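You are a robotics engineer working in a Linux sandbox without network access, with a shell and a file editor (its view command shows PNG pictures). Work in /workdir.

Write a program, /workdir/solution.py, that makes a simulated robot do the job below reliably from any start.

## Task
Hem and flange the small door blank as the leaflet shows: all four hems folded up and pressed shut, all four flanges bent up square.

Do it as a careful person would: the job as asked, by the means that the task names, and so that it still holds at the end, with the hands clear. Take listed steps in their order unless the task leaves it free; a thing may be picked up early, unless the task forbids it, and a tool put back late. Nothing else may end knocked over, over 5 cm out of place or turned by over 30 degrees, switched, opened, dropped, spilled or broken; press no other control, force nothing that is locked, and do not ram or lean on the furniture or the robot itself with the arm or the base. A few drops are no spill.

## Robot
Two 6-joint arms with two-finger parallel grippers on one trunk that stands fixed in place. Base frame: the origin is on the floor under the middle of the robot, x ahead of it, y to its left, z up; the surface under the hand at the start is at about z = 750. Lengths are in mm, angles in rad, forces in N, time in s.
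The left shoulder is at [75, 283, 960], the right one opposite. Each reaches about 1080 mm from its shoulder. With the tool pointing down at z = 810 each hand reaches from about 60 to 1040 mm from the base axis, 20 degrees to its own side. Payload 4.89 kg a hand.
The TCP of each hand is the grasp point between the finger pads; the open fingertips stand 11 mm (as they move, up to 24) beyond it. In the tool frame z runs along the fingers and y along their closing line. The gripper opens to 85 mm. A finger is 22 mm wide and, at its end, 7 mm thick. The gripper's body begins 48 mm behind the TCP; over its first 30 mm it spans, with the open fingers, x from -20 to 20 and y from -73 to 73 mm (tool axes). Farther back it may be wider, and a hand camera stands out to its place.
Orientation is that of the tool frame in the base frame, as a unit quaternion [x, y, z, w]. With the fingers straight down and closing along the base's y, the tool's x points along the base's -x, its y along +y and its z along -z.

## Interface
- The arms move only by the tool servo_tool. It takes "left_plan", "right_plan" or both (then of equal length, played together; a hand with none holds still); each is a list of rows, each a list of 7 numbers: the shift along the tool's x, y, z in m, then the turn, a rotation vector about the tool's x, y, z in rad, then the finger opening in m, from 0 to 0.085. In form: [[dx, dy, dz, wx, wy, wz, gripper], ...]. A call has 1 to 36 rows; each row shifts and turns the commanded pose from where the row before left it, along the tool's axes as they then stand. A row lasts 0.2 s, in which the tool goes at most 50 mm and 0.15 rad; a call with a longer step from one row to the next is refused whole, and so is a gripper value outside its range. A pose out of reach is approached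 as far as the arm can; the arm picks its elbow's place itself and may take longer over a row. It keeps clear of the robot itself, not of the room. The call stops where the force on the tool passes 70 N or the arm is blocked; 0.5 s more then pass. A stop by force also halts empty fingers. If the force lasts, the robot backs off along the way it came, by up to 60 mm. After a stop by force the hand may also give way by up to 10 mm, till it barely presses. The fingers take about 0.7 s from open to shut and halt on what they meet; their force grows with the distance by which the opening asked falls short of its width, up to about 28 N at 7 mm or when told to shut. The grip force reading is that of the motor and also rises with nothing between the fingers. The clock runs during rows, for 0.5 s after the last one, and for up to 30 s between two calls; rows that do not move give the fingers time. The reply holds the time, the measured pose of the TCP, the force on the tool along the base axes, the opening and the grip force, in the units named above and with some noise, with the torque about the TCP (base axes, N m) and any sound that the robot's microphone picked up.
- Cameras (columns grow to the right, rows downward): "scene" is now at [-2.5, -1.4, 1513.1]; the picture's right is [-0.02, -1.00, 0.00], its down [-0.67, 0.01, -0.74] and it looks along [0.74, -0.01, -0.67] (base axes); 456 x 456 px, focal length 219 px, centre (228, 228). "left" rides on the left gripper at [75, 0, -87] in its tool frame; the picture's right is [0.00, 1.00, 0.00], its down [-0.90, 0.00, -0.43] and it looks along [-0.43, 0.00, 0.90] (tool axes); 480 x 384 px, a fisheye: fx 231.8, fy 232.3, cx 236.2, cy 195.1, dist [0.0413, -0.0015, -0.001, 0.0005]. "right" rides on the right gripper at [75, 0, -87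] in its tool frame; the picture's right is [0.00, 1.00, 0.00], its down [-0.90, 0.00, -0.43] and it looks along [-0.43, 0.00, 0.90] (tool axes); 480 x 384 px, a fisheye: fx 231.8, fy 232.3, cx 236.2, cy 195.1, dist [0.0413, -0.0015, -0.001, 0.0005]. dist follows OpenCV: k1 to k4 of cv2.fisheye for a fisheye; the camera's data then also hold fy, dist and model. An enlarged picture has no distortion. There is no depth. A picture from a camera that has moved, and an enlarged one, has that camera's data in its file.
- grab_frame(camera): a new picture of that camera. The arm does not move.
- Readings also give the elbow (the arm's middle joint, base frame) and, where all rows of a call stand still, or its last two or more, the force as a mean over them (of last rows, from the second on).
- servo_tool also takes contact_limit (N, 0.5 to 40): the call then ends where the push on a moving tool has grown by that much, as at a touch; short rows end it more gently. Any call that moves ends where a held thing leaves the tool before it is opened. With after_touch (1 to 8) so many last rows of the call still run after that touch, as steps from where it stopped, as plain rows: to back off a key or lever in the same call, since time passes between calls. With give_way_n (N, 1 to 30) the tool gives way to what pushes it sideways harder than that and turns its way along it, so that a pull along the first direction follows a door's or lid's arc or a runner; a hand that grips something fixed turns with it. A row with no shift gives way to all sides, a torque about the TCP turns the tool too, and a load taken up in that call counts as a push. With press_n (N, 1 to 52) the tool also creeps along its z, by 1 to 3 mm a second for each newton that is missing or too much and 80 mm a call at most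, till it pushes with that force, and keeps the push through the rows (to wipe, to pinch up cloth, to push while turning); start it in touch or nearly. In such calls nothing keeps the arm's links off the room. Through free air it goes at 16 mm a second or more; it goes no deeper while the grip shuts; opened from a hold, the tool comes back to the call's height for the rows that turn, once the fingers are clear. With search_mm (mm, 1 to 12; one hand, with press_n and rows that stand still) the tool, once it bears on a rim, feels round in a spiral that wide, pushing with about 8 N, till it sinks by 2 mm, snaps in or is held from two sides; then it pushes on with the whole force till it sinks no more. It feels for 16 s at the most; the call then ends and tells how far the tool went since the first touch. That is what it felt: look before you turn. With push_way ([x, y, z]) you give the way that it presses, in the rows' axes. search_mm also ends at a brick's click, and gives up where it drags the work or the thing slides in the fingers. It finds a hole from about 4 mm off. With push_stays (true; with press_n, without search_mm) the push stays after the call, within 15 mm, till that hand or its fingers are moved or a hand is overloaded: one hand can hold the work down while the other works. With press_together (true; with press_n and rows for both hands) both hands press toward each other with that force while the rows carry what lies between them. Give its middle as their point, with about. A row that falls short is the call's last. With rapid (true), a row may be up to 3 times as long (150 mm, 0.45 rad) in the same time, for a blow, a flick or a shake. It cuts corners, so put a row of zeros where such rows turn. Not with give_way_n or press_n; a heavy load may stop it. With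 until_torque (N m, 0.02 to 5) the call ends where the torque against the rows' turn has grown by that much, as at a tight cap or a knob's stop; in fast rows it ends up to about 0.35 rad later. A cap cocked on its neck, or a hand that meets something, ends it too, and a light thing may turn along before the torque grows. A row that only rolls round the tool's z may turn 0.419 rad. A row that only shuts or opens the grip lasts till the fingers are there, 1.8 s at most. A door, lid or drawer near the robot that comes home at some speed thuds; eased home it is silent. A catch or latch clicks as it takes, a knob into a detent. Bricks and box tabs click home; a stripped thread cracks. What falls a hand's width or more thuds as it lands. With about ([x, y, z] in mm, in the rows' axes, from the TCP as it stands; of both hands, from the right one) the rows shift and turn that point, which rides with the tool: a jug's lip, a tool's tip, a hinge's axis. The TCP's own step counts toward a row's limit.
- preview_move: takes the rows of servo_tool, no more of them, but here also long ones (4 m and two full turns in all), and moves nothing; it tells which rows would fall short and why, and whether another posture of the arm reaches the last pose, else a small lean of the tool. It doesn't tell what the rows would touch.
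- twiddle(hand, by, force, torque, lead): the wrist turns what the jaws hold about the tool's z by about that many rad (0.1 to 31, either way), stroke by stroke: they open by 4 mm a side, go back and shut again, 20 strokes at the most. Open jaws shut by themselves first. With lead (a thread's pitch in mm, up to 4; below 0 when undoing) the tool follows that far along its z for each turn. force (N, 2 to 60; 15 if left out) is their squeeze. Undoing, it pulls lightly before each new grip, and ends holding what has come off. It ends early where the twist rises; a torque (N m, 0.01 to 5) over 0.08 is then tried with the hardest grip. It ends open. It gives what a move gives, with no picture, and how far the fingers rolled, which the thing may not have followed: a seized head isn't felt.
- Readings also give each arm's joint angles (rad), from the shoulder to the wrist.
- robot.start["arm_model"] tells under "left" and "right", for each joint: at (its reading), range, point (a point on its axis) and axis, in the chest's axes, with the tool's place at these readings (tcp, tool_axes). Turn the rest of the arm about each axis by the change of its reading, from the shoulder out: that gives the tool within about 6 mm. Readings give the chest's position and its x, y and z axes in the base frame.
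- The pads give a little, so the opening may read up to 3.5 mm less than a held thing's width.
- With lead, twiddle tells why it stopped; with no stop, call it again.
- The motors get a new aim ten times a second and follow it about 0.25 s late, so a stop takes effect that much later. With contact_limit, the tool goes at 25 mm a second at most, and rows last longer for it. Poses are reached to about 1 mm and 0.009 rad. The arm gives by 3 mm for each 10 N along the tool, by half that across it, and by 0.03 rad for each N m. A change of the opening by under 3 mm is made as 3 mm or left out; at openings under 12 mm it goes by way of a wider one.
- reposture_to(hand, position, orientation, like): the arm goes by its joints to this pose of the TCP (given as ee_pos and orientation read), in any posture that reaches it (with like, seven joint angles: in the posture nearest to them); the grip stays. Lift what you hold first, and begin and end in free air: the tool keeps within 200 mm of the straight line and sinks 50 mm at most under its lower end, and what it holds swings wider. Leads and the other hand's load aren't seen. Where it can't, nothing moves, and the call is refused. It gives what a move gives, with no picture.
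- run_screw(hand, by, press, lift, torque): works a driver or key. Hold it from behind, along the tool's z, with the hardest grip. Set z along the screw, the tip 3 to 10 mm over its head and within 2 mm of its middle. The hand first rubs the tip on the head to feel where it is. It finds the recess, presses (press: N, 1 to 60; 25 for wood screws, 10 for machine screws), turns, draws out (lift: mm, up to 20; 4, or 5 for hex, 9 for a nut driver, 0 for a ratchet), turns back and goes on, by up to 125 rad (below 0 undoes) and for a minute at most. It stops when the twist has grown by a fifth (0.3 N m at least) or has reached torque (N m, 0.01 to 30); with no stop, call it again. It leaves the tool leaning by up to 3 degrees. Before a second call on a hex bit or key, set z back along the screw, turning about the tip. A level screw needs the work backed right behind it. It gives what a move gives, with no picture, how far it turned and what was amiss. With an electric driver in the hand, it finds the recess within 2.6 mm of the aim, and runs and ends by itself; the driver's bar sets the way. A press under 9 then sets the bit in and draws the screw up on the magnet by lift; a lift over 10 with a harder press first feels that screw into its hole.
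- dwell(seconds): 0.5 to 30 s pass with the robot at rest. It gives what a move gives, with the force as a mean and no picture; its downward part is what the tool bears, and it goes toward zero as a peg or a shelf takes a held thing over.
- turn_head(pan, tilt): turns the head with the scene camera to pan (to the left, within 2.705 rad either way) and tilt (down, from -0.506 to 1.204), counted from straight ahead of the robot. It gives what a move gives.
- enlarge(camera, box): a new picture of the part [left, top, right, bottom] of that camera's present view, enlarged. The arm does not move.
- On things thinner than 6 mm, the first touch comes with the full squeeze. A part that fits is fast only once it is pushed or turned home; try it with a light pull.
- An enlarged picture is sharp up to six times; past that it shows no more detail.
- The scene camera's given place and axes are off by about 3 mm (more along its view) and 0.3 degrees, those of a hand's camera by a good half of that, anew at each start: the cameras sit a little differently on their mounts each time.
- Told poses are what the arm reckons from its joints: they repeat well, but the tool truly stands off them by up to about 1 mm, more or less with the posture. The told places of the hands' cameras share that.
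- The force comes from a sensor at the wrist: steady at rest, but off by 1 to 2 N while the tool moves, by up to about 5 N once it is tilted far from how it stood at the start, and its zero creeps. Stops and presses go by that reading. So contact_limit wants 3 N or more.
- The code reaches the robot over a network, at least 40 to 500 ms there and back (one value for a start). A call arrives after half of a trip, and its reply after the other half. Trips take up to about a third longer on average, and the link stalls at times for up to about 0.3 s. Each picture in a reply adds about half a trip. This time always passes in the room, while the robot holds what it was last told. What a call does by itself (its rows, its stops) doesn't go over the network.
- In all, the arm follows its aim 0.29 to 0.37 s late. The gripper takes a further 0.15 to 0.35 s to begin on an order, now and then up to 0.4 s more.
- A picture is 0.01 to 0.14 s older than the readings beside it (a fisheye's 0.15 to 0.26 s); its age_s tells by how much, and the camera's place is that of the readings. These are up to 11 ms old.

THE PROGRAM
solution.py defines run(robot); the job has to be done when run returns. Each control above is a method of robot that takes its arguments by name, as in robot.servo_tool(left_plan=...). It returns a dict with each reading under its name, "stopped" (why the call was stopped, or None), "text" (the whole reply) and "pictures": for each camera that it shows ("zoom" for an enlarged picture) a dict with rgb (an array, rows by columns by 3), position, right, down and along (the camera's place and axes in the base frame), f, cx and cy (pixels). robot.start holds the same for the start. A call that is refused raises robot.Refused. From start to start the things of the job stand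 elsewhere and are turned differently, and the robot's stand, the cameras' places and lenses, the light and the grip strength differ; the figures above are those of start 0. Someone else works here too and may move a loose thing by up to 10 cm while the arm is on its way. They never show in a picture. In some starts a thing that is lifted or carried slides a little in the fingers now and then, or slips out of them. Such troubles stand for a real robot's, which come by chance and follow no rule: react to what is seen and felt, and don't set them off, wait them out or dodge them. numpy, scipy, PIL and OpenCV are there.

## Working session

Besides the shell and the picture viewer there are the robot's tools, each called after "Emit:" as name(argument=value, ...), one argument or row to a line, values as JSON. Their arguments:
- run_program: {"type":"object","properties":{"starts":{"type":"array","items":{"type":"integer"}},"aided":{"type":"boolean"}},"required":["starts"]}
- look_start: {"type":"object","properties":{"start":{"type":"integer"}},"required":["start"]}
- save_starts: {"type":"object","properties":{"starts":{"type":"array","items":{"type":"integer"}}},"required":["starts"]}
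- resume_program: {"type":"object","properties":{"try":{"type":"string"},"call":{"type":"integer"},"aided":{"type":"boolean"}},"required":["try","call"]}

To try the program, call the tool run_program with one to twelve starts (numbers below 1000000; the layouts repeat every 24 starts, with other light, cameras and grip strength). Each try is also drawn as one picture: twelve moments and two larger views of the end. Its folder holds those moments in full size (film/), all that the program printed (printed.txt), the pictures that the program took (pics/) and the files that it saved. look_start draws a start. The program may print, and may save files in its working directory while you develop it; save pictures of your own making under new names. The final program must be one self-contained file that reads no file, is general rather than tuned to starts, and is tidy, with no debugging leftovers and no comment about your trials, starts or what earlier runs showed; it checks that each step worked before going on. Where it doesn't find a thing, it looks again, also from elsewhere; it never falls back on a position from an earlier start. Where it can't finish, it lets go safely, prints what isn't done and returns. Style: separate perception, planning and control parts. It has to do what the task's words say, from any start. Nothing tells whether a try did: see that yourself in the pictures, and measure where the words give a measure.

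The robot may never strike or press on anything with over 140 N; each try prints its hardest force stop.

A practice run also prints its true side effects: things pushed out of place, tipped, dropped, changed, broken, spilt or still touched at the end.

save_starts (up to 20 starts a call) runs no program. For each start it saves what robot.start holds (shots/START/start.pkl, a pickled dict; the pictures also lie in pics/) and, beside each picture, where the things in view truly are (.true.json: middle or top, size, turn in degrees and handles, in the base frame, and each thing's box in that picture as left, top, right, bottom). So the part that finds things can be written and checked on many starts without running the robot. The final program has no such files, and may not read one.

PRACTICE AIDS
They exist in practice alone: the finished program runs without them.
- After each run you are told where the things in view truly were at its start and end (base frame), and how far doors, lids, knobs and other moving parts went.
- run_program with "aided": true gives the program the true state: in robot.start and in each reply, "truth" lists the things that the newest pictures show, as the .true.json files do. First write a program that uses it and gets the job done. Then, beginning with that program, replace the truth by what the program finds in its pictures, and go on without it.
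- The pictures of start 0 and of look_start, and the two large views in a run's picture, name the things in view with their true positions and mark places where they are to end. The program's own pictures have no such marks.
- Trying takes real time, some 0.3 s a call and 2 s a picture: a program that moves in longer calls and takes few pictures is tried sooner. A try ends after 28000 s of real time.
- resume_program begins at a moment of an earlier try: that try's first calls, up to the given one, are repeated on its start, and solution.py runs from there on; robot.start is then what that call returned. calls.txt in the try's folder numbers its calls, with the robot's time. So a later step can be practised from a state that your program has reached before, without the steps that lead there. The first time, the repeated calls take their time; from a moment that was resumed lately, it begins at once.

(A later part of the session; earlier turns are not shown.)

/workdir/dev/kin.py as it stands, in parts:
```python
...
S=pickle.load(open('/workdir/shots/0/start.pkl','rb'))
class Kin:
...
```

```bash
cd /workdir; cat dev/e7.py; cat dev/kin.py; cat dev/mont.py; cat dev/last.sh; ls runs/012_start0 runs/012_start0/pics; cat runs/012_start0/pics/*zoom.json; cat shots/0/pics/000_scene.true.json 2>/dev/null | head -100; ls shots/0 shots/0/*
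```

```text
TIP=24.8; ZS=825.6
rad=np.radians
def U(a): return np.array([np.cos(a),np.sin(a),0])
def wrap(a): return (a+np.pi)%(2*np.pi)-np.pi
NAMES=['hinge','left','lock','right']
HALF=[82,68,82,68]
class Blank: pass
def look(robot,A,B,tag=''):
    R=toolR(0,rad(90),1)@rv(Z,0)
    R=np.array([[-1,0,0],[0,1,0],[0,0,-1.]]); R=rv([0,1,0],rad(-10))@R
    cam=B.c+np.array([-90,0,270]); p=cam-R@np.array([75,0,-87])
    A.to(A.p*[1,1,0]+[0,0,max(A.p[2],930)])
    A.to(p,R,0.085,hold=1)
    r=robot.grab_frame(camera=A.name); T=truth(r)
    robot.enlarge(camera=A.name,box=[106,25,366,285])
    pts=[];loc=[]
    for k,n in enumerate(NAMES):
        if n+' flange' in T: pts.append(T[n+' flange']['pivot'][:2]); loc.append(U(k*np.pi/2)[:2]*HALF[k])
        if n+' hem' in T and abs(T[n+' flange']['now'])<3: pts.append(T[n+' hem']['pivot'][:2]); loc.append(U(k*np.pi/2)[:2]*(HALF[k]+28))
    pts=np.array(pts)@[1,1j]; loc=np.array(loc)@[1,1j]
    rot=np.sum((pts-pts.mean())*np.conj(loc-loc.mean())); rot/=abs(rot); c=pts.mean()-rot*loc.mean()
    B.c=np.array([c.real,c.imag,ZS]); B.yaw=np.angle(rot)
    print(tag,'LOOK',B.c,round(np.degrees(B.yaw),1),{k:t['now'] for k,t in T.items() if t.get('now',0)!=0})
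def pose(piv,H,a,side,r,up=0):
    R=toolR(H,rad(a),side); return piv-R[:,2]*r+Z*up,R

import json
def project(pic,P):
    d=np.atleast_2d(P)-pic['position']; z=d@np.array(pic['along'])
    return np.c_[pic['cx']+pic['f']*(d@np.array(pic['right']))/z, pic['cy']+pic['f']*(d@np.array(pic['down']))/z]
DOWN=np.array([[-1,0,0],[0,1,0],[0,0,-1.]])
def run(robot):
    L=Arm(robot,'left'); Rr=Arm(robot,'right')
    L.to([380,450,1150],DOWN); Rr.to([380,-450,1150],DOWN)
    r=robot.grab_frame(camera='scene'); pic=r['pictures']['scene']; T=truth(r)
    print({k:(type(v).__name__) for k,v in pic.items()})
    uv=project(pic,np.array([[x,y,826] for x in (480,960) for y in (-330,330)]))
    m=(uv.min(0)+uv.max(0))/2; hw=(uv.max(0)-uv.min(0)).max()/2
    box=[int(v) for v in np.clip([m[0]-hw,m[1]-hw,m[0]+hw,m[1]+hw],0,456)]
    robot.enlarge(camera='scene',box=box)
    B=Blank(); B.c=np.array(T['small door blank']['centre']); B.c[2]=ZS
    u=project(pic,B.c-Z*25)[0]; robot.enlarge(camera='scene',box=[int(v) for v in (u[0]-42,u[1]-42,u[0]+42,u[1]+42)])
    A=L if B.c[1]>-10 else Rr; sg=1 if A is L else -1
    look(robot,A,B)
    for roll in (sg*80,0,-sg*80):
        R=rv(Z,rad(roll))@DOWN; cam=B.c+np.array([-60,sg*10,240])+R[:,0]*30
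        A.to(cam-R@np.array([75,0,-87]),R,hold=1)
        if roll: robot.enlarge(camera=A.name,box=[106,0,366,260])
    A.to(B.c+Z*(TIP+40),DOWN,0); A.to(B.c+Z*(TIP+6),hold=1); A.to(B.c+Z*(TIP-6),step=1.5,contact_limit=4); print('touch',A.meas()[0])
    A.to(B.c+Z*150,DOWN,0.026)
    H=B.yaw; piv=B.c-U(H)*113
    for side in (1,-1):
        rows=[[float(v) for v in x[0]] for x in A.rows([(piv-U(H)*50+Z*110,toolR(H,rad(70),side),0.03),(*pose(piv,H,35,side,67),0.03),(*pose(piv,H,35,side,27),0.03)],step=50,turn=0.15)]
        print(side,len(rows),robot.preview_move(**{A.name+'_plan':rows})['text'][:300])
    if A is Rr: Rr.to([380,-450,1150],DOWN)
    A=L; H=B.yaw-np.pi/2; piv=B.c-U(H)*96
    A.to(piv-U(H)*50+Z*110,toolR(H,rad(70),-1),0.026)
    A.go([(*pose(piv,H,35,-1,57),0.026)]*2); robot.enlarge(camera='left',box=[106,25,366,285])
    peek(robot)
import pickle, numpy as np
from lib import *
S=pickle.load(open('/workdir/shots/0/start.pkl','rb'))
class Kin:
    def __init__(s,S,name):
        m=S['arm_model'][name]; k=[0,1,3,4,5,6]
        s.q0=np.array(m['at'])[k]; s.rng=np.array(m['range'])[k]
        s.pt=np.array(m['point'])[k]+[0,0,960]; s.ax=np.array(m['axis'])[k]; s.ax/=np.linalg.norm(s.ax,axis=1)[:,None]
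        s.tcp=np.array(m['tcp'])+[0,0,960]; s.R0=Rot.from_matrix(np.array(m['tool_axes']).T).as_matrix()
    def fk(s,q):
        R=np.eye(3); t=np.zeros(3); P=[];A=[]
        for i in range(6):
            P.append(R@s.pt[i]+t); A.append(R@s.ax[i])
            Q=rv(s.ax[i],q[i]-s.q0[i]); t=t+R@(s.pt[i]-Q@s.pt[i]); R=R@Q
        return R@s.tcp+t,R@s.R0,np.array(P),np.array(A)
    def ik(s,p,R,q):
        q=q.copy()
        for it in range(60):
            p1,R1,P,A=s.fk(q)
            e=np.r_[(p-p1)/300,Rot.from_matrix(R@R1.T).as_rotvec()]
            if np.linalg.norm(e)<1e-4: break
            J=np.vstack([np.cross(A,p1-P).T/300,A.T])
            d=np.linalg.solve(J.T@J+1e-4*np.eye(6),J.T@e); d*=min(1,0.3/np.abs(d).max())
            q+=d; q[2]=max(q[2],0.03)
        return q,np.linalg.norm(e)*300,P
def walk(K,poses,q):
    out=[]
    for p,R in poses:
        q,e,P=K.ik(p,R,q); out.append(np.r_[q,e,P[3][2],P[4][2]])
    return np.array(out)
def fold_turn(c,H,r_h,p0,pturn,pend,turn,shift,side,r=29):
    poses=[]
    def pose(c,H,a):
        R=toolR(H,np.radians(a),side); h=np.array([np.cos(H),np.sin(H),0]); return c-h*r_h-R[:,2]*r,R
    for a in np.linspace(90,p0,5): poses.append(pose(c,H,a))
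    p,R=pose(c,H,p0); poses.append((p-R[:,2]*40,R))
    for a in np.linspace(p0,90,5): poses.append(pose(c,H,a))
    for s in np.linspace(0,1,10): poses.append(pose(c+shift*s,H+turn*s,90+(pturn-90)*min(1,2*s)))
    poses.append(pose(c+shift,H+turn,pend))
    poses.append(pose(c+shift,H+turn,90))
    return poses
if __name__=='__main__':
    K=Kin(S,'left'); pi=np.pi
    for cx,cy in [(630,-20),(630,180),(800,-20),(800,180),(720,60)]:
        c=np.array([cx,cy,826.]); print(c)
        f=np.array([-25,0,0]); 
        for name,args in dict(
            op1=(c,-pi/2,96,35,108,130,-pi/2,f,-1),
            op2=(c+f,0,96,35,108,130,pi/2,np.array([10,30,0]),1),
            op3=(c+[-15,30,0],0,110,35,108,130,pi,np.array([-17,-30,0]),1),
            op3b=(c+[-15,30,0],0,110,35,108,130,-pi,np.array([-17,-30,0]),-1),
            op5=(c+[-15,0,0],0,68,35,90,90,-pi,np.array([0,0,0]),-1),
            op7=(c+[-5,0,0],0,82,35,90,90,-pi,np.array([-20,0,0]),-1),
            ).items():
            poses=fold_turn(*args); q=K.q0.copy(); q[5]={1:-1.3,-1:1.8}[args[-1]] if args[1]==0 else 0.2
            o=walk(K,poses,q)
            print('  ',name,'elbow',o[:,2].min().round(2),o[:,2].max().round(2),'j5',o[:,3].max().round(2),'j6',o[:,4].min().round(2),o[:,4].max().round(2),'j7',o[:,5].min().round(2),o[:,5].max().round(2),'err',o[:,6].max().round(1),'at',o[:,2].argmin(),'wz',o[:,7].min().round())
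import sys,glob
from PIL import Image
out=sys.argv[1]; cols=int(sys.argv[2]); sc=float(sys.argv[3]); fs=sys.argv[4:]
ims=[Image.open(f).convert('RGB') for f in fs]
w=int(max(i.width for i in ims)*sc); h=int(max(i.height for i in ims)*sc)
W=Image.new('RGB',(w*cols,h*((len(ims)+cols-1)//cols)))
for k,m in enumerate(ims): W.paste(m.resize((int(m.width*sc),int(m.height*sc)),Image.LANCZOS),((k%cols)*w,(k//cols)*h))
W.save(out)
cd /workdir; cat $(ls -d runs/* | tail -1)/printed.txt | sed -e "s/'channel offcut': ([^)]*)//; s/small door //; s/[',]//g; s/  */ /g" | cut -c1-${2:-220} | head -${1:-60}
runs/012_start0:
calls.txt
film
film.png
pics
printed.txt
solution.py

runs/012_start0/pics:
000_left.json
000_left.png
000_right.json
000_right.png
000_scene.json
000_scene.png
003_scene.json
003_scene.png
004_zoom.json
004_zoom.png
{"position": [-2.5, -1.4, 1513.1], "right": [-0.0177, -0.9998, 0.0], "down": [-0.6715, 0.0119, -0.7409], "along": [0.7408, -0.0131, -0.6716], "f": 564.7, "cx": 237.0, "cy": 198.4, "age_s": 0.039}{"time_s": 0.0, "things": [{"name": "lock end hem of the small door blank", "centre": [666.0, 99.0, 826.0], "moves": "turns", "axis": [0.0, 1.0, 0.0], "pivot": [673.0, 99.0, 826.0], "now": -0.0, "shut_open": [0.0, 90.0], "box": [189, 239, 215, 242]}, {"name": "lock end flange of the small door blank", "centre": [687.0, 99.0, 826.0], "moves": "turns", "axis": [0.0, 1.0, 0.0], "pivot": [701.0, 99.0, 826.0], "now": -0.0, "shut_open": [0.0, 90.0], "box": [186, 235, 217, 240]}, {"name": "left side hem of the small door blank", "centre": [783.0, 202.0, 826.0], "moves": "turns", "axis": [1.0, 0.0, 0.0], "pivot": [783.0, 195.0, 826.0], "now": -0.0, "shut_open": [0.0, 90.0], "box": [178, 213, 185, 234]}, {"name": "right side hem of the small door blank", "centre": [783.0,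 -4.0, 826.0], "moves": "turns", "axis": [-1.0, 0.0, 0.0], "pivot": [783.0, 3.0, 826.0], "now": -0.0, "shut_open": [0.0, 90.0], "box": [223, 213, 227, 234]}, {"name": "left side flange of the small door blank", "centre": [783.0, 181.0, 826.0], "moves": "turns", "axis": [1.0, 0.0, 0.0], "pivot": [783.0, 167.0, 826.0], "now": -0.0, "shut_open": [0.0, 90.0], "box": [181, 213, 190, 235]}, {"name": "right side flange of the small door blank", "centre": [783.0, 17.0, 826.0], "moves": "turns", "axis": [-1.0, 0.0, 0.0], "pivot": [783.0, 31.0, 826.0], "now": -0.0, "shut_open": [0.0, 90.0], "box": [217, 212, 223, 235]}, {"name": "small door blank", "centre": [783.0, 99.0, 826.0], "size": [136.0, 164.0, 1.0], "yaw": -90.0, "tilt": 0, "foot_top_z": [825.0, 826.0], "box": [187, 212, 217, 235]}]}shots/0/start.pkl

shots/0:
pics
start.pkl

shots/0/pics:
000_left.json
000_left.png
000_left.true.json
000_right.json
000_right.png
000_right.true.json
000_scene.json
000_scene.png
000_scene.true.json
```

```bash
cd /workdir; python dev/mont.py /tmp/m1.png 4 0.8 $(for s in 0 1 2 4 5 6 7 8 9 10 11; do echo runs/012_start$s/pics/004_zoom.png; done); ls runs/011_start3/pics | head -80; cat runs/011_start3/pics/006_zoom.json
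```

```text
000_left.json
000_left.png
000_right.json
000_right.png
000_scene.json
000_scene.png
005_left.json
005_left.png
006_zoom.json
006_zoom.png
024_left.json
024_left.png
025_zoom.json
025_zoom.png
041_left.json
041_left.png
042_zoom.json
042_zoom.png
062_left.json
062_left.png
063_zoom.json
063_zoom.png
079_left.json
079_left.png
080_zoom.json
080_zoom.png
099_left.json
099_left.png
100_zoom.json
100_zoom.png
114_left.json
114_left.png
116_zoom.json
116_zoom.png
132_left.json
132_left.png
133_zoom.json
133_zoom.png
147_left.json
147_left.png
148_zoom.json
148_zoom.png
154_left.json
154_left.png
156_left.json
156_left.png
161_left.json
161_left.png
169_left.json
169_left.png
170_zoom.json
170_zoom.png
176_left.json
176_left.png
178_left.json
178_left.png
182_left.json
182_left.png
189_left.json
189_left.png
190_zoom.json
190_zoom.png
196_left.json
196_left.png
198_left.json
198_left.png
202_left.json
202_left.png
210_left.json
210_left.png
211_zoom.json
211_zoom.png
217_left.json
217_left.png
219_left.json
219_left.png
223_left.json
223_left.png
230_left.json
230_left.png
{"position": [576.6, 96.8, 1095.8], "right": [0.0038, 1.0, 0.0013], "down": [0.8145, -0.0039, 0.5802], "along": [0.5802, -0.0012, -0.8145], "f": 317.0, "cx": 240.3, "cy": 325.3, "age_s": 0.241}Traceback (most recent call last):
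  File "/workdir/dev/mont.py", line 4, in <module>
    ims=[Image.open(f).convert('RGB') for f in fs]
         ~~~~~~~~~~^^^
    fp = builtins.open(filename, "rb")
FileNotFoundError: [Errno 2] No such file or directory: 'runs/012_start2/pics/004_zoom.png'
```

View /tmp/m1.png

```text
The path /tmp/m1.png does not exist. Please provide a valid path.
```

```bash
cd /workdir; for s in 0 1 2 4 5 6 7 8 9 10 11; do echo $s $(ls runs/012_start$s/pics | grep png); tail -3 runs/012_start$s/printed.txt | cut -c1-200; done; python dev/mont.py /tmp/m1.png 4 0.8 $(ls runs/012_start*/pics/004_zoom.png)
```

```text
0 000_left.png 000_right.png 000_scene.png 003_scene.png 004_zoom.png
    B=Blank(); B.c=np.array(T['small door blank']['centre']); B.c[2]=ZS
                            ~^^^^^^^^^^^^^^^^^^^^
KeyError: 'small door blank'
1 000_left.png 000_right.png 000_scene.png 003_scene.png 004_zoom.png
    B=Blank(); B.c=np.array(T['small door blank']['centre']); B.c[2]=ZS
                            ~^^^^^^^^^^^^^^^^^^^^
KeyError: 'small door blank'
2 000_left.png 000_right.png 000_scene.png 004_scene.png 005_zoom.png
    B=Blank(); B.c=np.array(T['small door blank']['centre']); B.c[2]=ZS
                            ~^^^^^^^^^^^^^^^^^^^^
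KeyError: 'small door blank'
4 000_left.png 000_right.png 000_scene.png 003_scene.png 004_zoom.png
    B=Blank(); B.c=np.array(T['small door blank']['centre']); B.c[2]=ZS
                            ~^^^^^^^^^^^^^^^^^^^^
KeyError: 'small door blank'
5 000_left.png 000_right.png 000_scene.png 003_scene.png 004_zoom.png
    B=Blank(); B.c=np.array(T['small door blank']['centre']); B.c[2]=ZS
                            ~^^^^^^^^^^^^^^^^^^^^
KeyError: 'small door blank'
6 000_left.png 000_right.png 000_scene.png 003_scene.png 004_zoom.png
    B=Blank(); B.c=np.array(T['small door blank']['centre']); B.c[2]=ZS
                            ~^^^^^^^^^^^^^^^^^^^^
KeyError: 'small door blank'
7 000_left.png 000_right.png 000_scene.png 004_scene.png 005_zoom.png
    B=Blank(); B.c=np.array(T['small door blank']['centre']); B.c[2]=ZS
                            ~^^^^^^^^^^^^^^^^^^^^
KeyError: 'small door blank'
8 000_left.png 000_right.png 000_scene.png 003_scene.png 004_zoom.png
    B=Blank(); B.c=np.array(T['small door blank']['centre']); B.c[2]=ZS
                            ~^^^^^^^^^^^^^^^^^^^^
KeyError: 'small door blank'
9 000_left.png 000_right.png 000_scene.png 003_scene.png 004_zoom.png
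    B=Blank(); B.c=np.array(T['small door blank']['centre']); B.c[2]=ZS
                            ~^^^^^^^^^^^^^^^^^^^^
KeyError: 'small door blank'
10 000_left.png 000_right.png 000_scene.png 003_scene.png 004_zoom.png
    B=Blank(); B.c=np.array(T['small door blank']['centre']); B.c[2]=ZS
                            ~^^^^^^^^^^^^^^^^^^^^
KeyError: 'small door blank'
11 000_left.png 000_right.png 000_scene.png 003_scene.png 004_zoom.png
    B=Blank(); B.c=np.array(T['small door blank']['centre']); B.c[2]=ZS
                            ~^^^^^^^^^^^^^^^^^^^^
KeyError: 'small door blank'
```

View /tmp/m1.png

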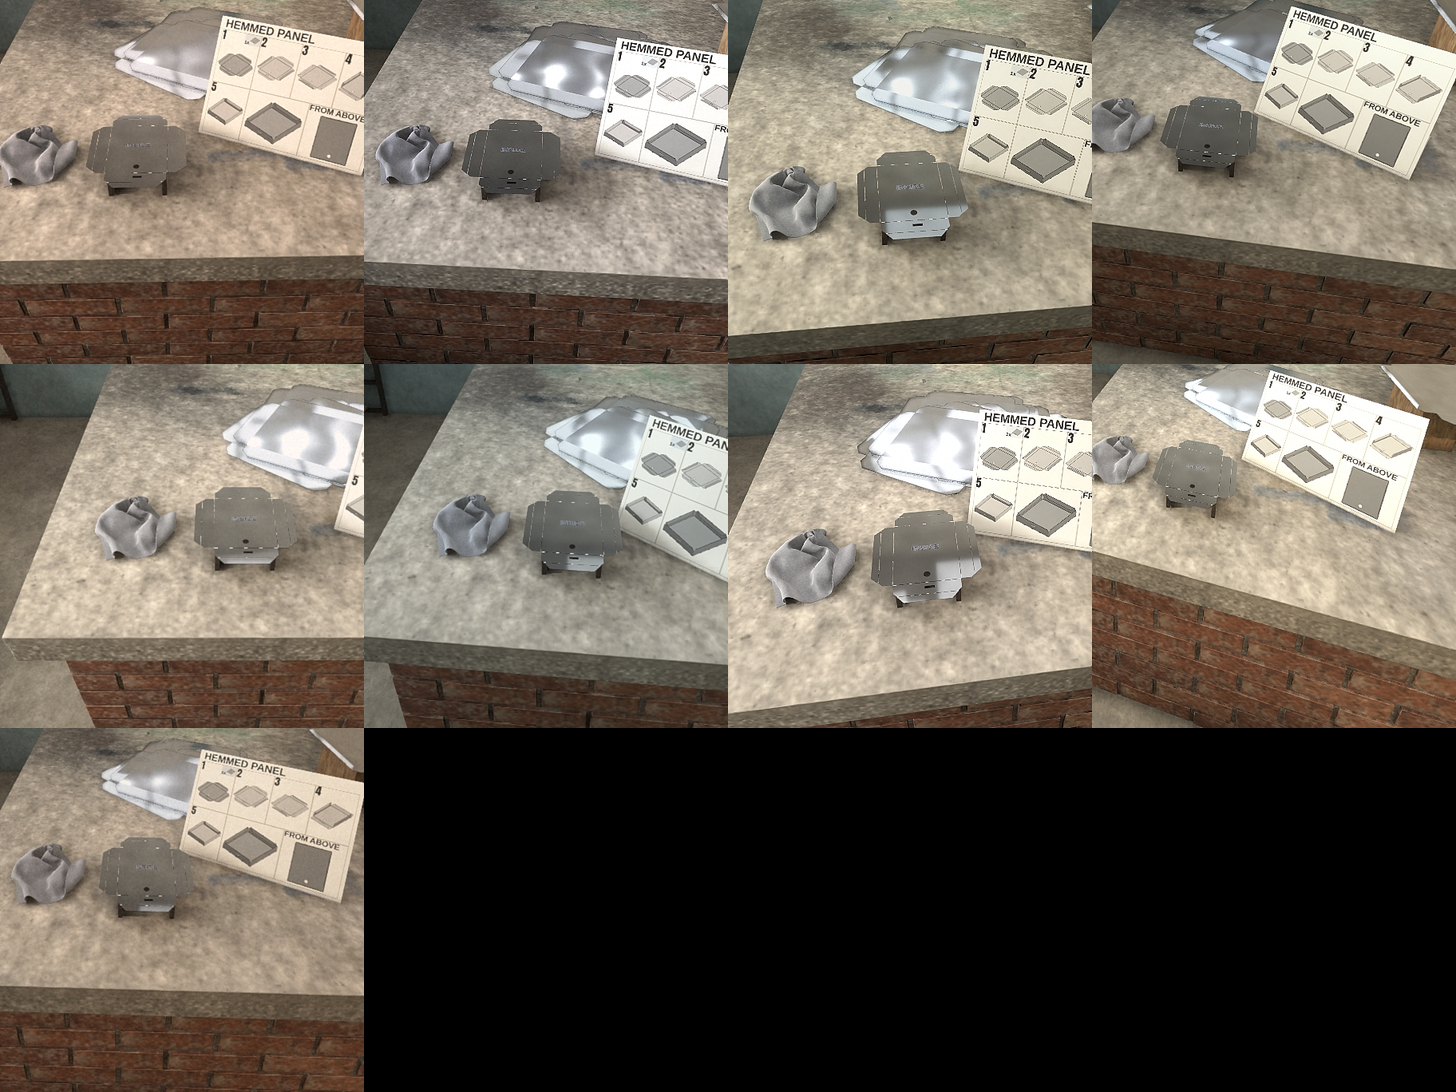

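```bash
cd /workdir; python dev/mont.py /tmp/m2.png 4 0.9 $(ls runs/011_start3/pics/*_zoom.png); ls runs/011_start3/pics/*_zoom.png; grep LOOK runs/011_start3/printed.txt | cut -c1-200
```

```text
runs/011_start3/pics/006_zoom.png
runs/011_start3/pics/025_zoom.png
runs/011_start3/pics/042_zoom.png
runs/011_start3/pics/063_zoom.png
runs/011_start3/pics/080_zoom.png
runs/011_start3/pics/100_zoom.png
runs/011_start3/pics/116_zoom.png
runs/011_start3/pics/133_zoom.png
runs/011_start3/pics/148_zoom.png
runs/011_start3/pics/170_zoom.png
runs/011_start3/pics/190_zoom.png
runs/011_start3/pics/211_zoom.png
runs/011_start3/pics/231_zoom.png
 LOOK [667.    98.25 825.6 ] 2.4 {}
mid LOOK [638.25  98.   825.6 ] -87.6 {'left hem': 128.5, 'left flange': -0.2}
 LOOK [651.   97.  825.6] -88.1 {'left hem': 174.0}
mid LOOK [666.  133.5 825.6] 1.8 {'right hem': 127.5, 'left hem': 174.0}
 LOOK [667.5  95.  825.6] 2.1 {'left hem': 174.0, 'right hem': 174.0}
mid LOOK [623.75  99.   825.6 ] -177.9 {'left hem': 174.0, 'right hem': 174.0, 'lock hem': 128.7, 'hinge flange': -0.1}
 LOOK [671.    96.75 825.6 ] -178.2 {'right hem': 174.0, 'hinge flange': -0.1, 'left hem': 174.0, 'lock hem': 174.0}
mid LOOK [649.75 146.   825.6 ] -88.2 {'right hem': 174.0, 'left hem': 174.0, 'hinge hem': 128.3, 'lock hem': 174.0}
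 LOOK [655.    94.25 825.6 ] -87.9 {'right hem': 174.0, 'left hem': 174.0, 'lock flange': -0.1, 'lock hem': 174.0, 'hinge flange': -0.1, 'hinge hem': 174.0}
 LOOK [653.13  97.18 825.6 ] 92.5 {'right hem': 174.0, 'right flange': 89.2, 'left flange': 0.1, 'left hem': 174.0, 'hinge flange': -0.1, 'hinge hem': 174.0, 'lock hem': 174.0}
 LOOK [667.33  98.33 825.6 ] -177.6 {'right hem': 174.0, 'left hem': 174.0, 'right flange': 89.2, 'left flange': 89.0, 'hinge flange': -0.1, 'hinge hem': 174.0, 'lock hem': 174.0}
 LOOK [665.97  98.67 825.6 ] 2.8 {'left hem': 174.0, 'right hem': 174.0, 'hinge hem': 174.0, 'left flange': 89.0, 'right flange': 89.2, 'hinge flange': 89.1, 'lock hem': 174.0}
 LOOK [667.25  98.75 825.6 ] 3.1 {'right hem': 174.0, 'left hem': 174.0, 'lock hem': 174.0, 'hinge hem': 174.0, 'right flange': 89.2, 'left flange': 89.0, 'lock flange': 88.8, 'hinge flange': 89.1}
```

View /tmp/m2.png

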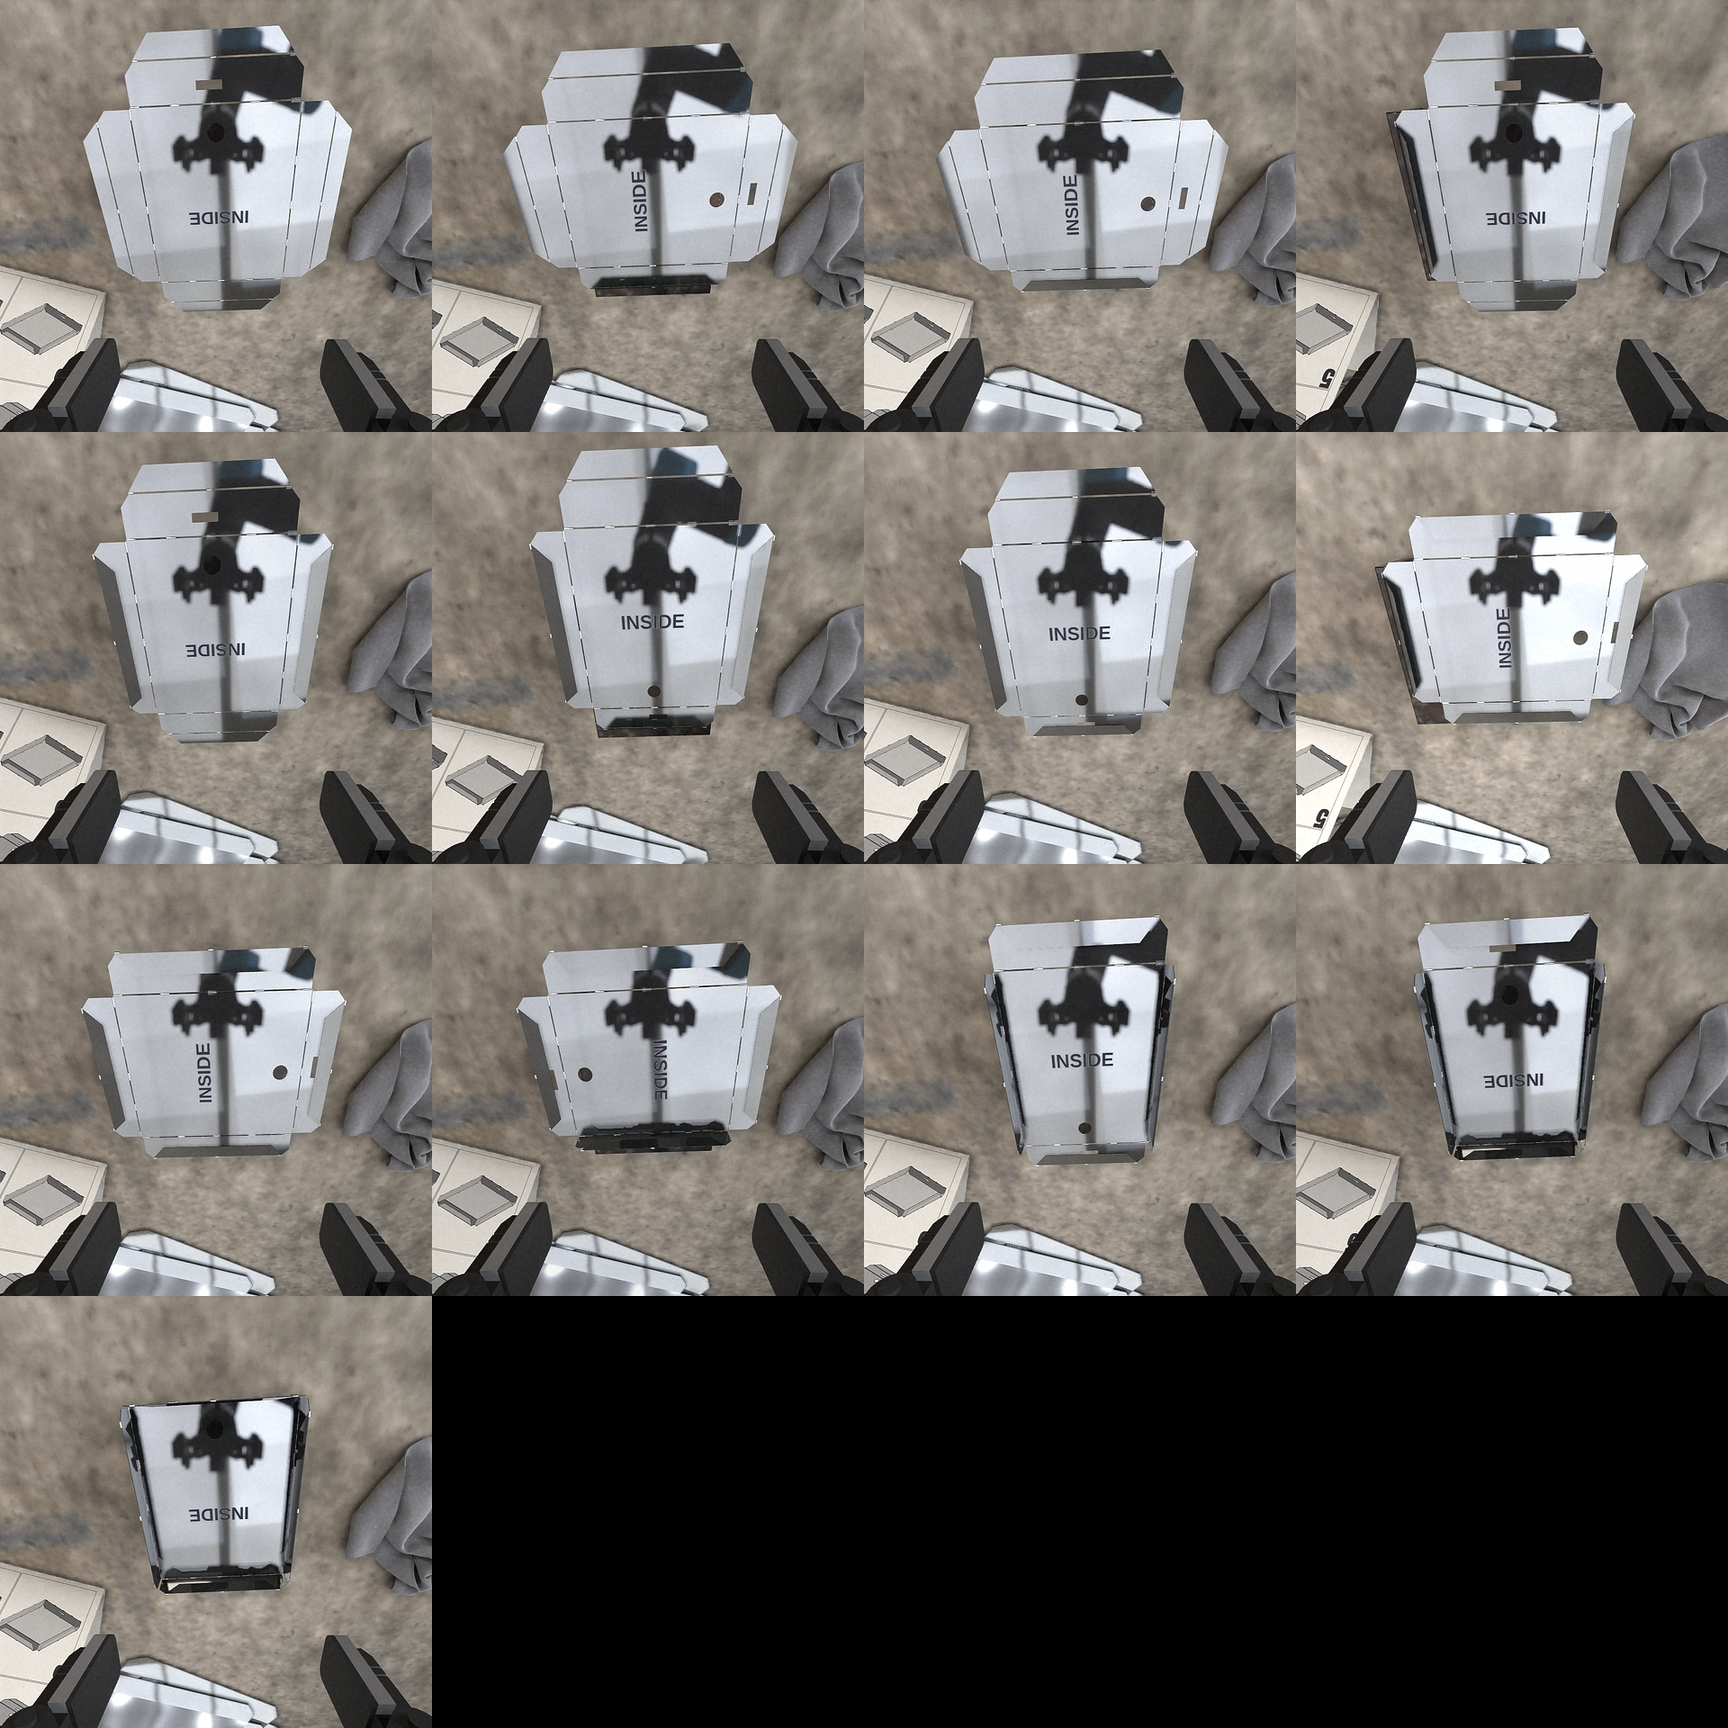

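```bash
cd /workdir; cat > dev/vis.py <<'E'
import json,numpy as np,cv2
from PIL import Image
def load(f):
    j=json.load(open(f[:-4]+'.json')); j['rgb']=np.array(Image.open(f).convert('RGB')); return j
def proj(pic,P):
    d=np.asarray(P,float)-pic['position']; z=d@np.array(pic['along'])
    return np.stack([pic['cx']+pic['f']*(d@np.array(pic['right']))/z, pic['cy']+pic['f']*(d@np.array(pic['down']))/z],-1)
def rect(pic,c,yaw,half=135,res=0.25,z=826):
    n=int(2*half/res); s=(np.arange(n)+.5)*res-half
    v,u=np.meshgrid(-s,-s)
    P=np.stack([c[0]+u*np.cos(yaw)-v*np.sin(yaw),c[1]+u*np.sin(yaw)+v*np.cos(yaw),0*u+z],-1)
    uv=proj(pic,P).astype(np.float32)-0.5
    return cv2.remap(pic['rgb'],uv[...,0],uv[...,1],cv2.INTER_CUBIC)
E
cd dev; python -c "
from vis import *
p=load('../runs/011_start3/pics/006_zoom.png')
im=rect(p,(667,98.25),np.radians(2.3),res=0.2)
for t in range(-130,131,10):
    k=int((135-t)/0.2)
    for a in (0,1330):
        cv2.line(im,(k,a),(k,a+20),(255,0,0),1); cv2.line(im,(a,k),(a+20,k),(255,0,0),1)
Image.fromarray(im).save('/tmp/r.png')
"
```

```text
(no output)
```

View /tmp/r.png

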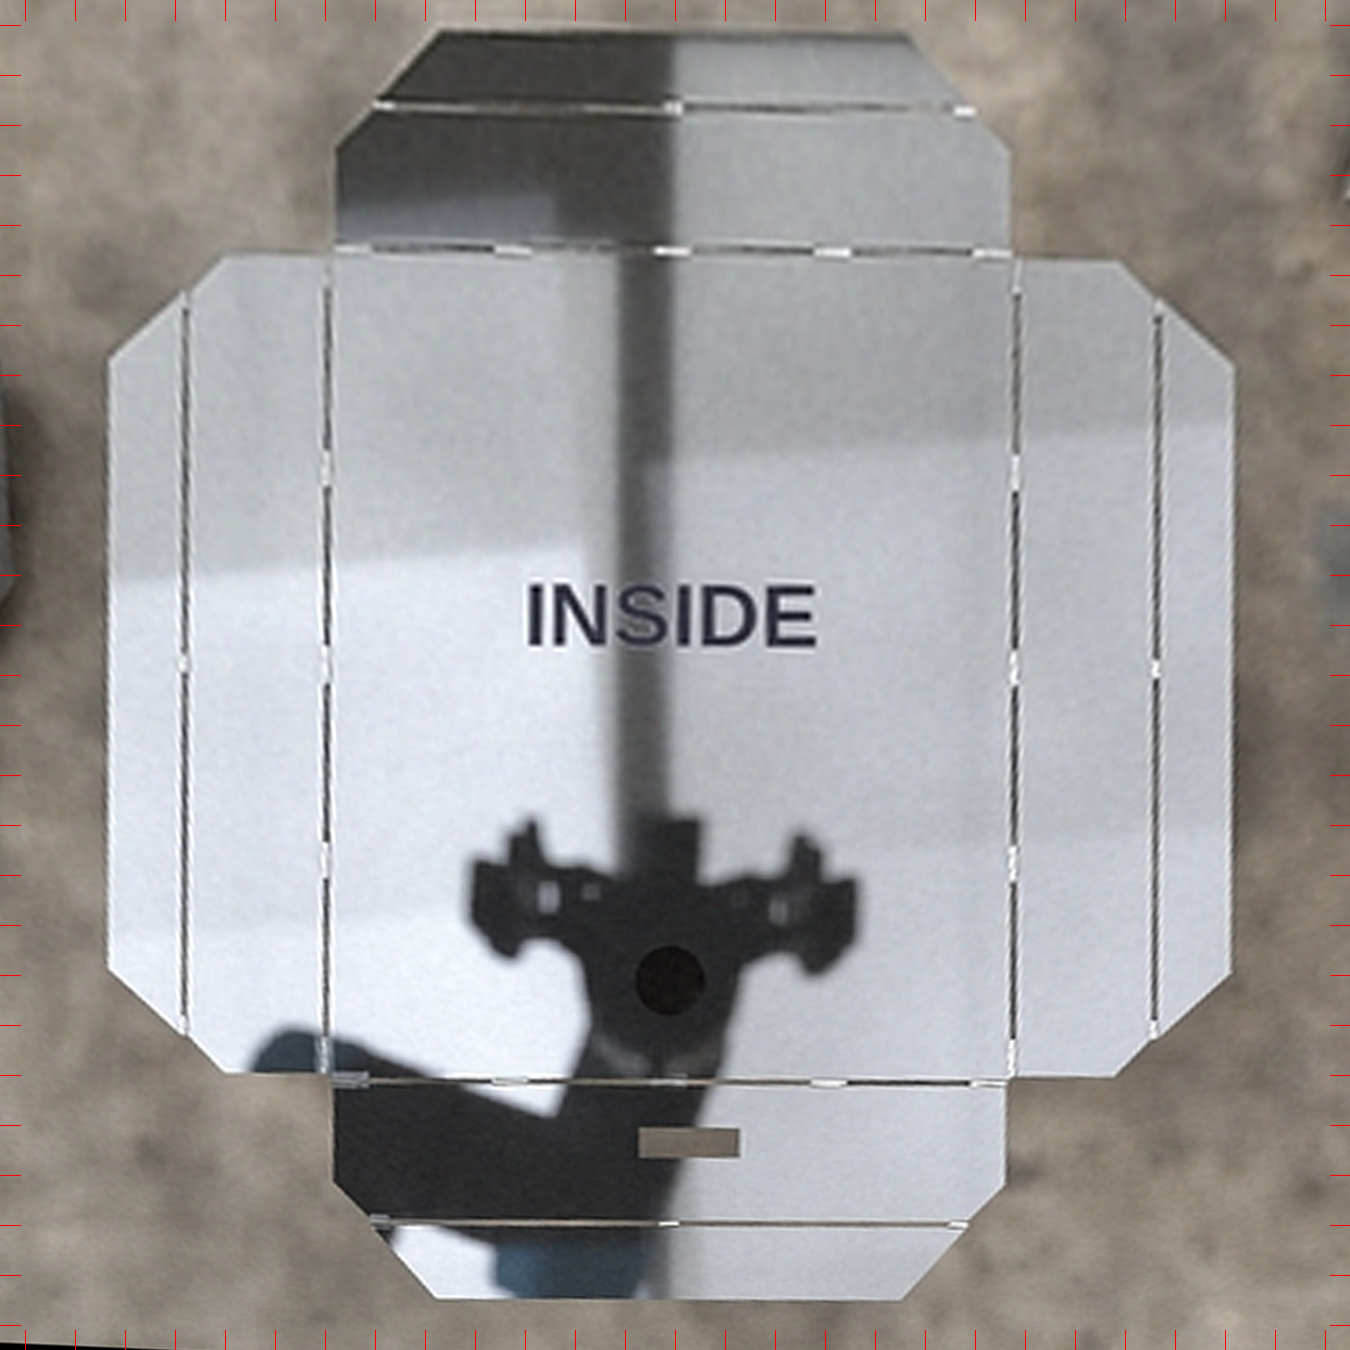

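```bash
cd /workdir/dev; python -c "
from kin import *
print(S.keys())
for n in ('left','right'):
    m=S['arm_model'][n]
    for k in m: print(k, np.array(m[k]).round(3).tolist())
K=Kin(S,'left')
for q in ([0,0,0.03,0,0,0],):
    pass
print(S['pictures']['left'].keys(), S['text'][:900])
"; cat ../runs/011_start3/printed.txt | sed -n 1,24p | cut -c1-200; cat ../runs/011_start3/pics/005_left.json; ls ../runs/*/pics/*zoom.png | wc -l
```

```text
dict_keys(['stopped', 'text', 'clock', 'left_ee_pos', 'left_orientation', 'left_contact_force', 'left_torque', 'left_width', 'left_grip_force', 'left_joint angles', 'left_elbow', 'right_ee_pos', 'right_orientation', 'right_contact_force', 'right_torque', 'right_width', 'right_grip_force', 'right_joint angles', 'right_elbow', 'chest position', 'chest axes', 'head pan, tilt', 'pictures', 'arm_model'])
at [-0.108, -0.1, 0.0, 1.784, 1.684, 1.57, -0.107]
range [[-2.967, 2.967], [-1.658, 1.955], [0.0, 0.0], [0.035, 2.862], [-1.152, 4.765], [-2.967, 2.967], [-3.054, 3.054]]
point [[60.0, 420.0, 0.0], [74.9, 282.8, 0.0], [74.9, 282.8, 0.0], [18.6, 408.5, 422.9], [405.9, 450.4, 378.6], [419.5, 324.2, 378.6], [519.0, 334.9, 278.6]]
axis [[0.0, 0.0, -1.0], [-0.108, 0.994, 0.0], [0.0, 0.0, 0.0], [-0.108, 0.994, 0.0], [0.108, -0.994, 0.0], [0.994, 0.108, -0.0], [0.0, 0.001, 1.0]]
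 LOOK [667.    98.25 825.6 ] 2.4 {}
=== op 0 left 1
pre t 14.4 p [661.9 216.3 840.2] dp [-0.15  0.04 -0.89] dR [-0.18 -0.17 -0.25] F [0.9, 2.0, 0.3] T [-0.06, 0.1, -0.14] w 25.6 0.0
shut t 16.5 p [663.  216.  842.5] dp [ 0.95 -0.26  1.41] dR [-0.08  0.09  0.26] F [0.2, 0.4, 3.9] T [-0.11, 0.01, -0.14] w 1.6 18.5
up t 22.1 p [662.6 195.2 856.1] dp [-0.38  1.03  1.  ] dR [0.34 0.12 0.12] F [0.0, -0.4, 1.6] T [-0.01, -0.12, -0.01] w 1.2 18.9
open t 24.2 p [662.8 193.9 853.6] dp [-0.18 -0.27 -1.5 ] dR [-0.23  0.11 -0.45] F [0.3, 0.0, -0.3] T [-0.01, 0.07, -0.01] w 10.0 0.0
reseat t 27.0 p [663.6 194.5 855.6] dp [0.62 0.33 0.  ] dR [-0.45 -0.47 -0.34] F [-0.7, -1.1, 2.6] T [-0.04, 0.05, -0.02] w 1.2 19.0
turned t 34.4 p [718.6 100.3 849.1] dp [-0.07 -0.12  0.52] dR [0.24 0.21 0.02] F [-0.2, 2.3, 4.0] T [-0.23, -0.16, -0.17] w 1.2 19.6
mid LOOK [638.25  98.   825.6 ] -87.6 {'left hem': 128.5, 'left flange': -0.2}
pressed t 54.1 p [724.4 100.9 851.5] dp [ 0.23 -0.7  10.1 ] dR [-0.22 -0.23  0.12] F [-4.1, 1.6, 20.5] T [0.09, 0.17, 0.0] w 0.0 15.8
slid t 63.1 p [651.8  97.2 850.8] dp [-0.21 -0.42  3.4 ] dR [-0.35  0.34  0.23] F [-2.6, -1.1, 5.7] T [0.09, 0.02, -0.01] w 0.0 16.6
 LOOK [651.   97.  825.6] -88.1 {'left hem': 174.0}
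=== op 1 right 1
pre t 76.9 p [533.2  93.9 840.6] dp [ 0.25  0.91 -0.49] dR [-0.03 -0.09 -0.13] F [-1.8, 2.3, 0.8] T [-0.2, -0.05, -0.3] w 26.4 0.0
shut t 78.5 p [533.3  92.7 841.7] dp [ 0.35 -0.29  0.61] dR [-0.1  -0.45  0.37] F [-2.0, 2.8, 2.8] T [-0.22, -0.25, -0.4] w 1.2 18.8
up t 84.1 p [554.5  93.7 854.6] dp [-0.56 -0.04 -0.5 ] dR [ 0.08  0.24 -0.  ] F [-0.9, -1.0, -0.4] T [0.12, -0.12, -0.03] w 1.2 18.7
open t 86.2 p [555.4  93.8 854.7] dp [ 0.34  0.06 -0.4 ] dR [ 0.08  0.08 -0.  ] F [-0.5, -1.0, -0.5] T [0.13, -0.07, -0.02] w 10.0 0.1
reseat t 89.7 p [555.5  93.7 855.7] dp [ 0.44 -0.04  0.1 ] dR [ 0.08  0.08 -0.  ] F [-0.8, -0.8, -0.6] T [0.1, -0.06, -0.02] w 1.2 18.9
turned t 97.1 p [667.8  55.7 849.6] dp [-0.38  0.15  1.02] dR [ 0.02 -0.17 -0.06] F [0.7, 1.1, 0.5] T [-0.02, 0.04, -0.09] w 1.2 18.7
mid LOOK [666.  133.5 825.6] 1.8 {'right hem': 127.5, 'left hem': 174.0}
pressed t 115.8 p [669.5  48.1 851.5] dp [ 0.58  0.55 10.1 ] dR [-0.16 -0.   -0.  ] F [-3.4, 2.0, 20.6] T [0.12, 0.23, 0.01] w 0.0 15.9
slid t 126.0 p [667.2  98.4 850.7] dp [1.2  0.19 3.3 ] dR [ 0.17 -0.48 -0.  ] F [0.3, 3.2, 8.1] T [0.06, 0.14, 0.01] w 0.0 15.9
 LOOK [667.5  95.  825.6] 2.1 {'left hem': 174.0, 'right hem': 174.0}
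=== op 2 lock 1
{"position": [576.7, 96.8, 1095.8], "right": [0.0042, 1.0, 0.0013], "down": [0.8145, -0.0041, 0.5802], "along": [0.5802, -0.0014, -0.8145], "f": 231.8, "cx": 236.2, "cy": 195.1, "fy": 232.3, "dist": [0.0413, -0.0015, -0.001, 0.0005], "model": "fisheye", "age_s": 0.243}49Traceback (most recent call last):
  File "<string>", line 6, in <module>
    for k in m: print(k, np.array(m[k]).round(3).tolist())
                         ~~~~~~~~~~~~~~~~~~~~^^^
numpy._core._exceptions._UFuncOutputCastingError: Cannot cast ufunc 'multiply' output from dtype('float64') to dtype('bool') with casting rule 'same_kind'
```

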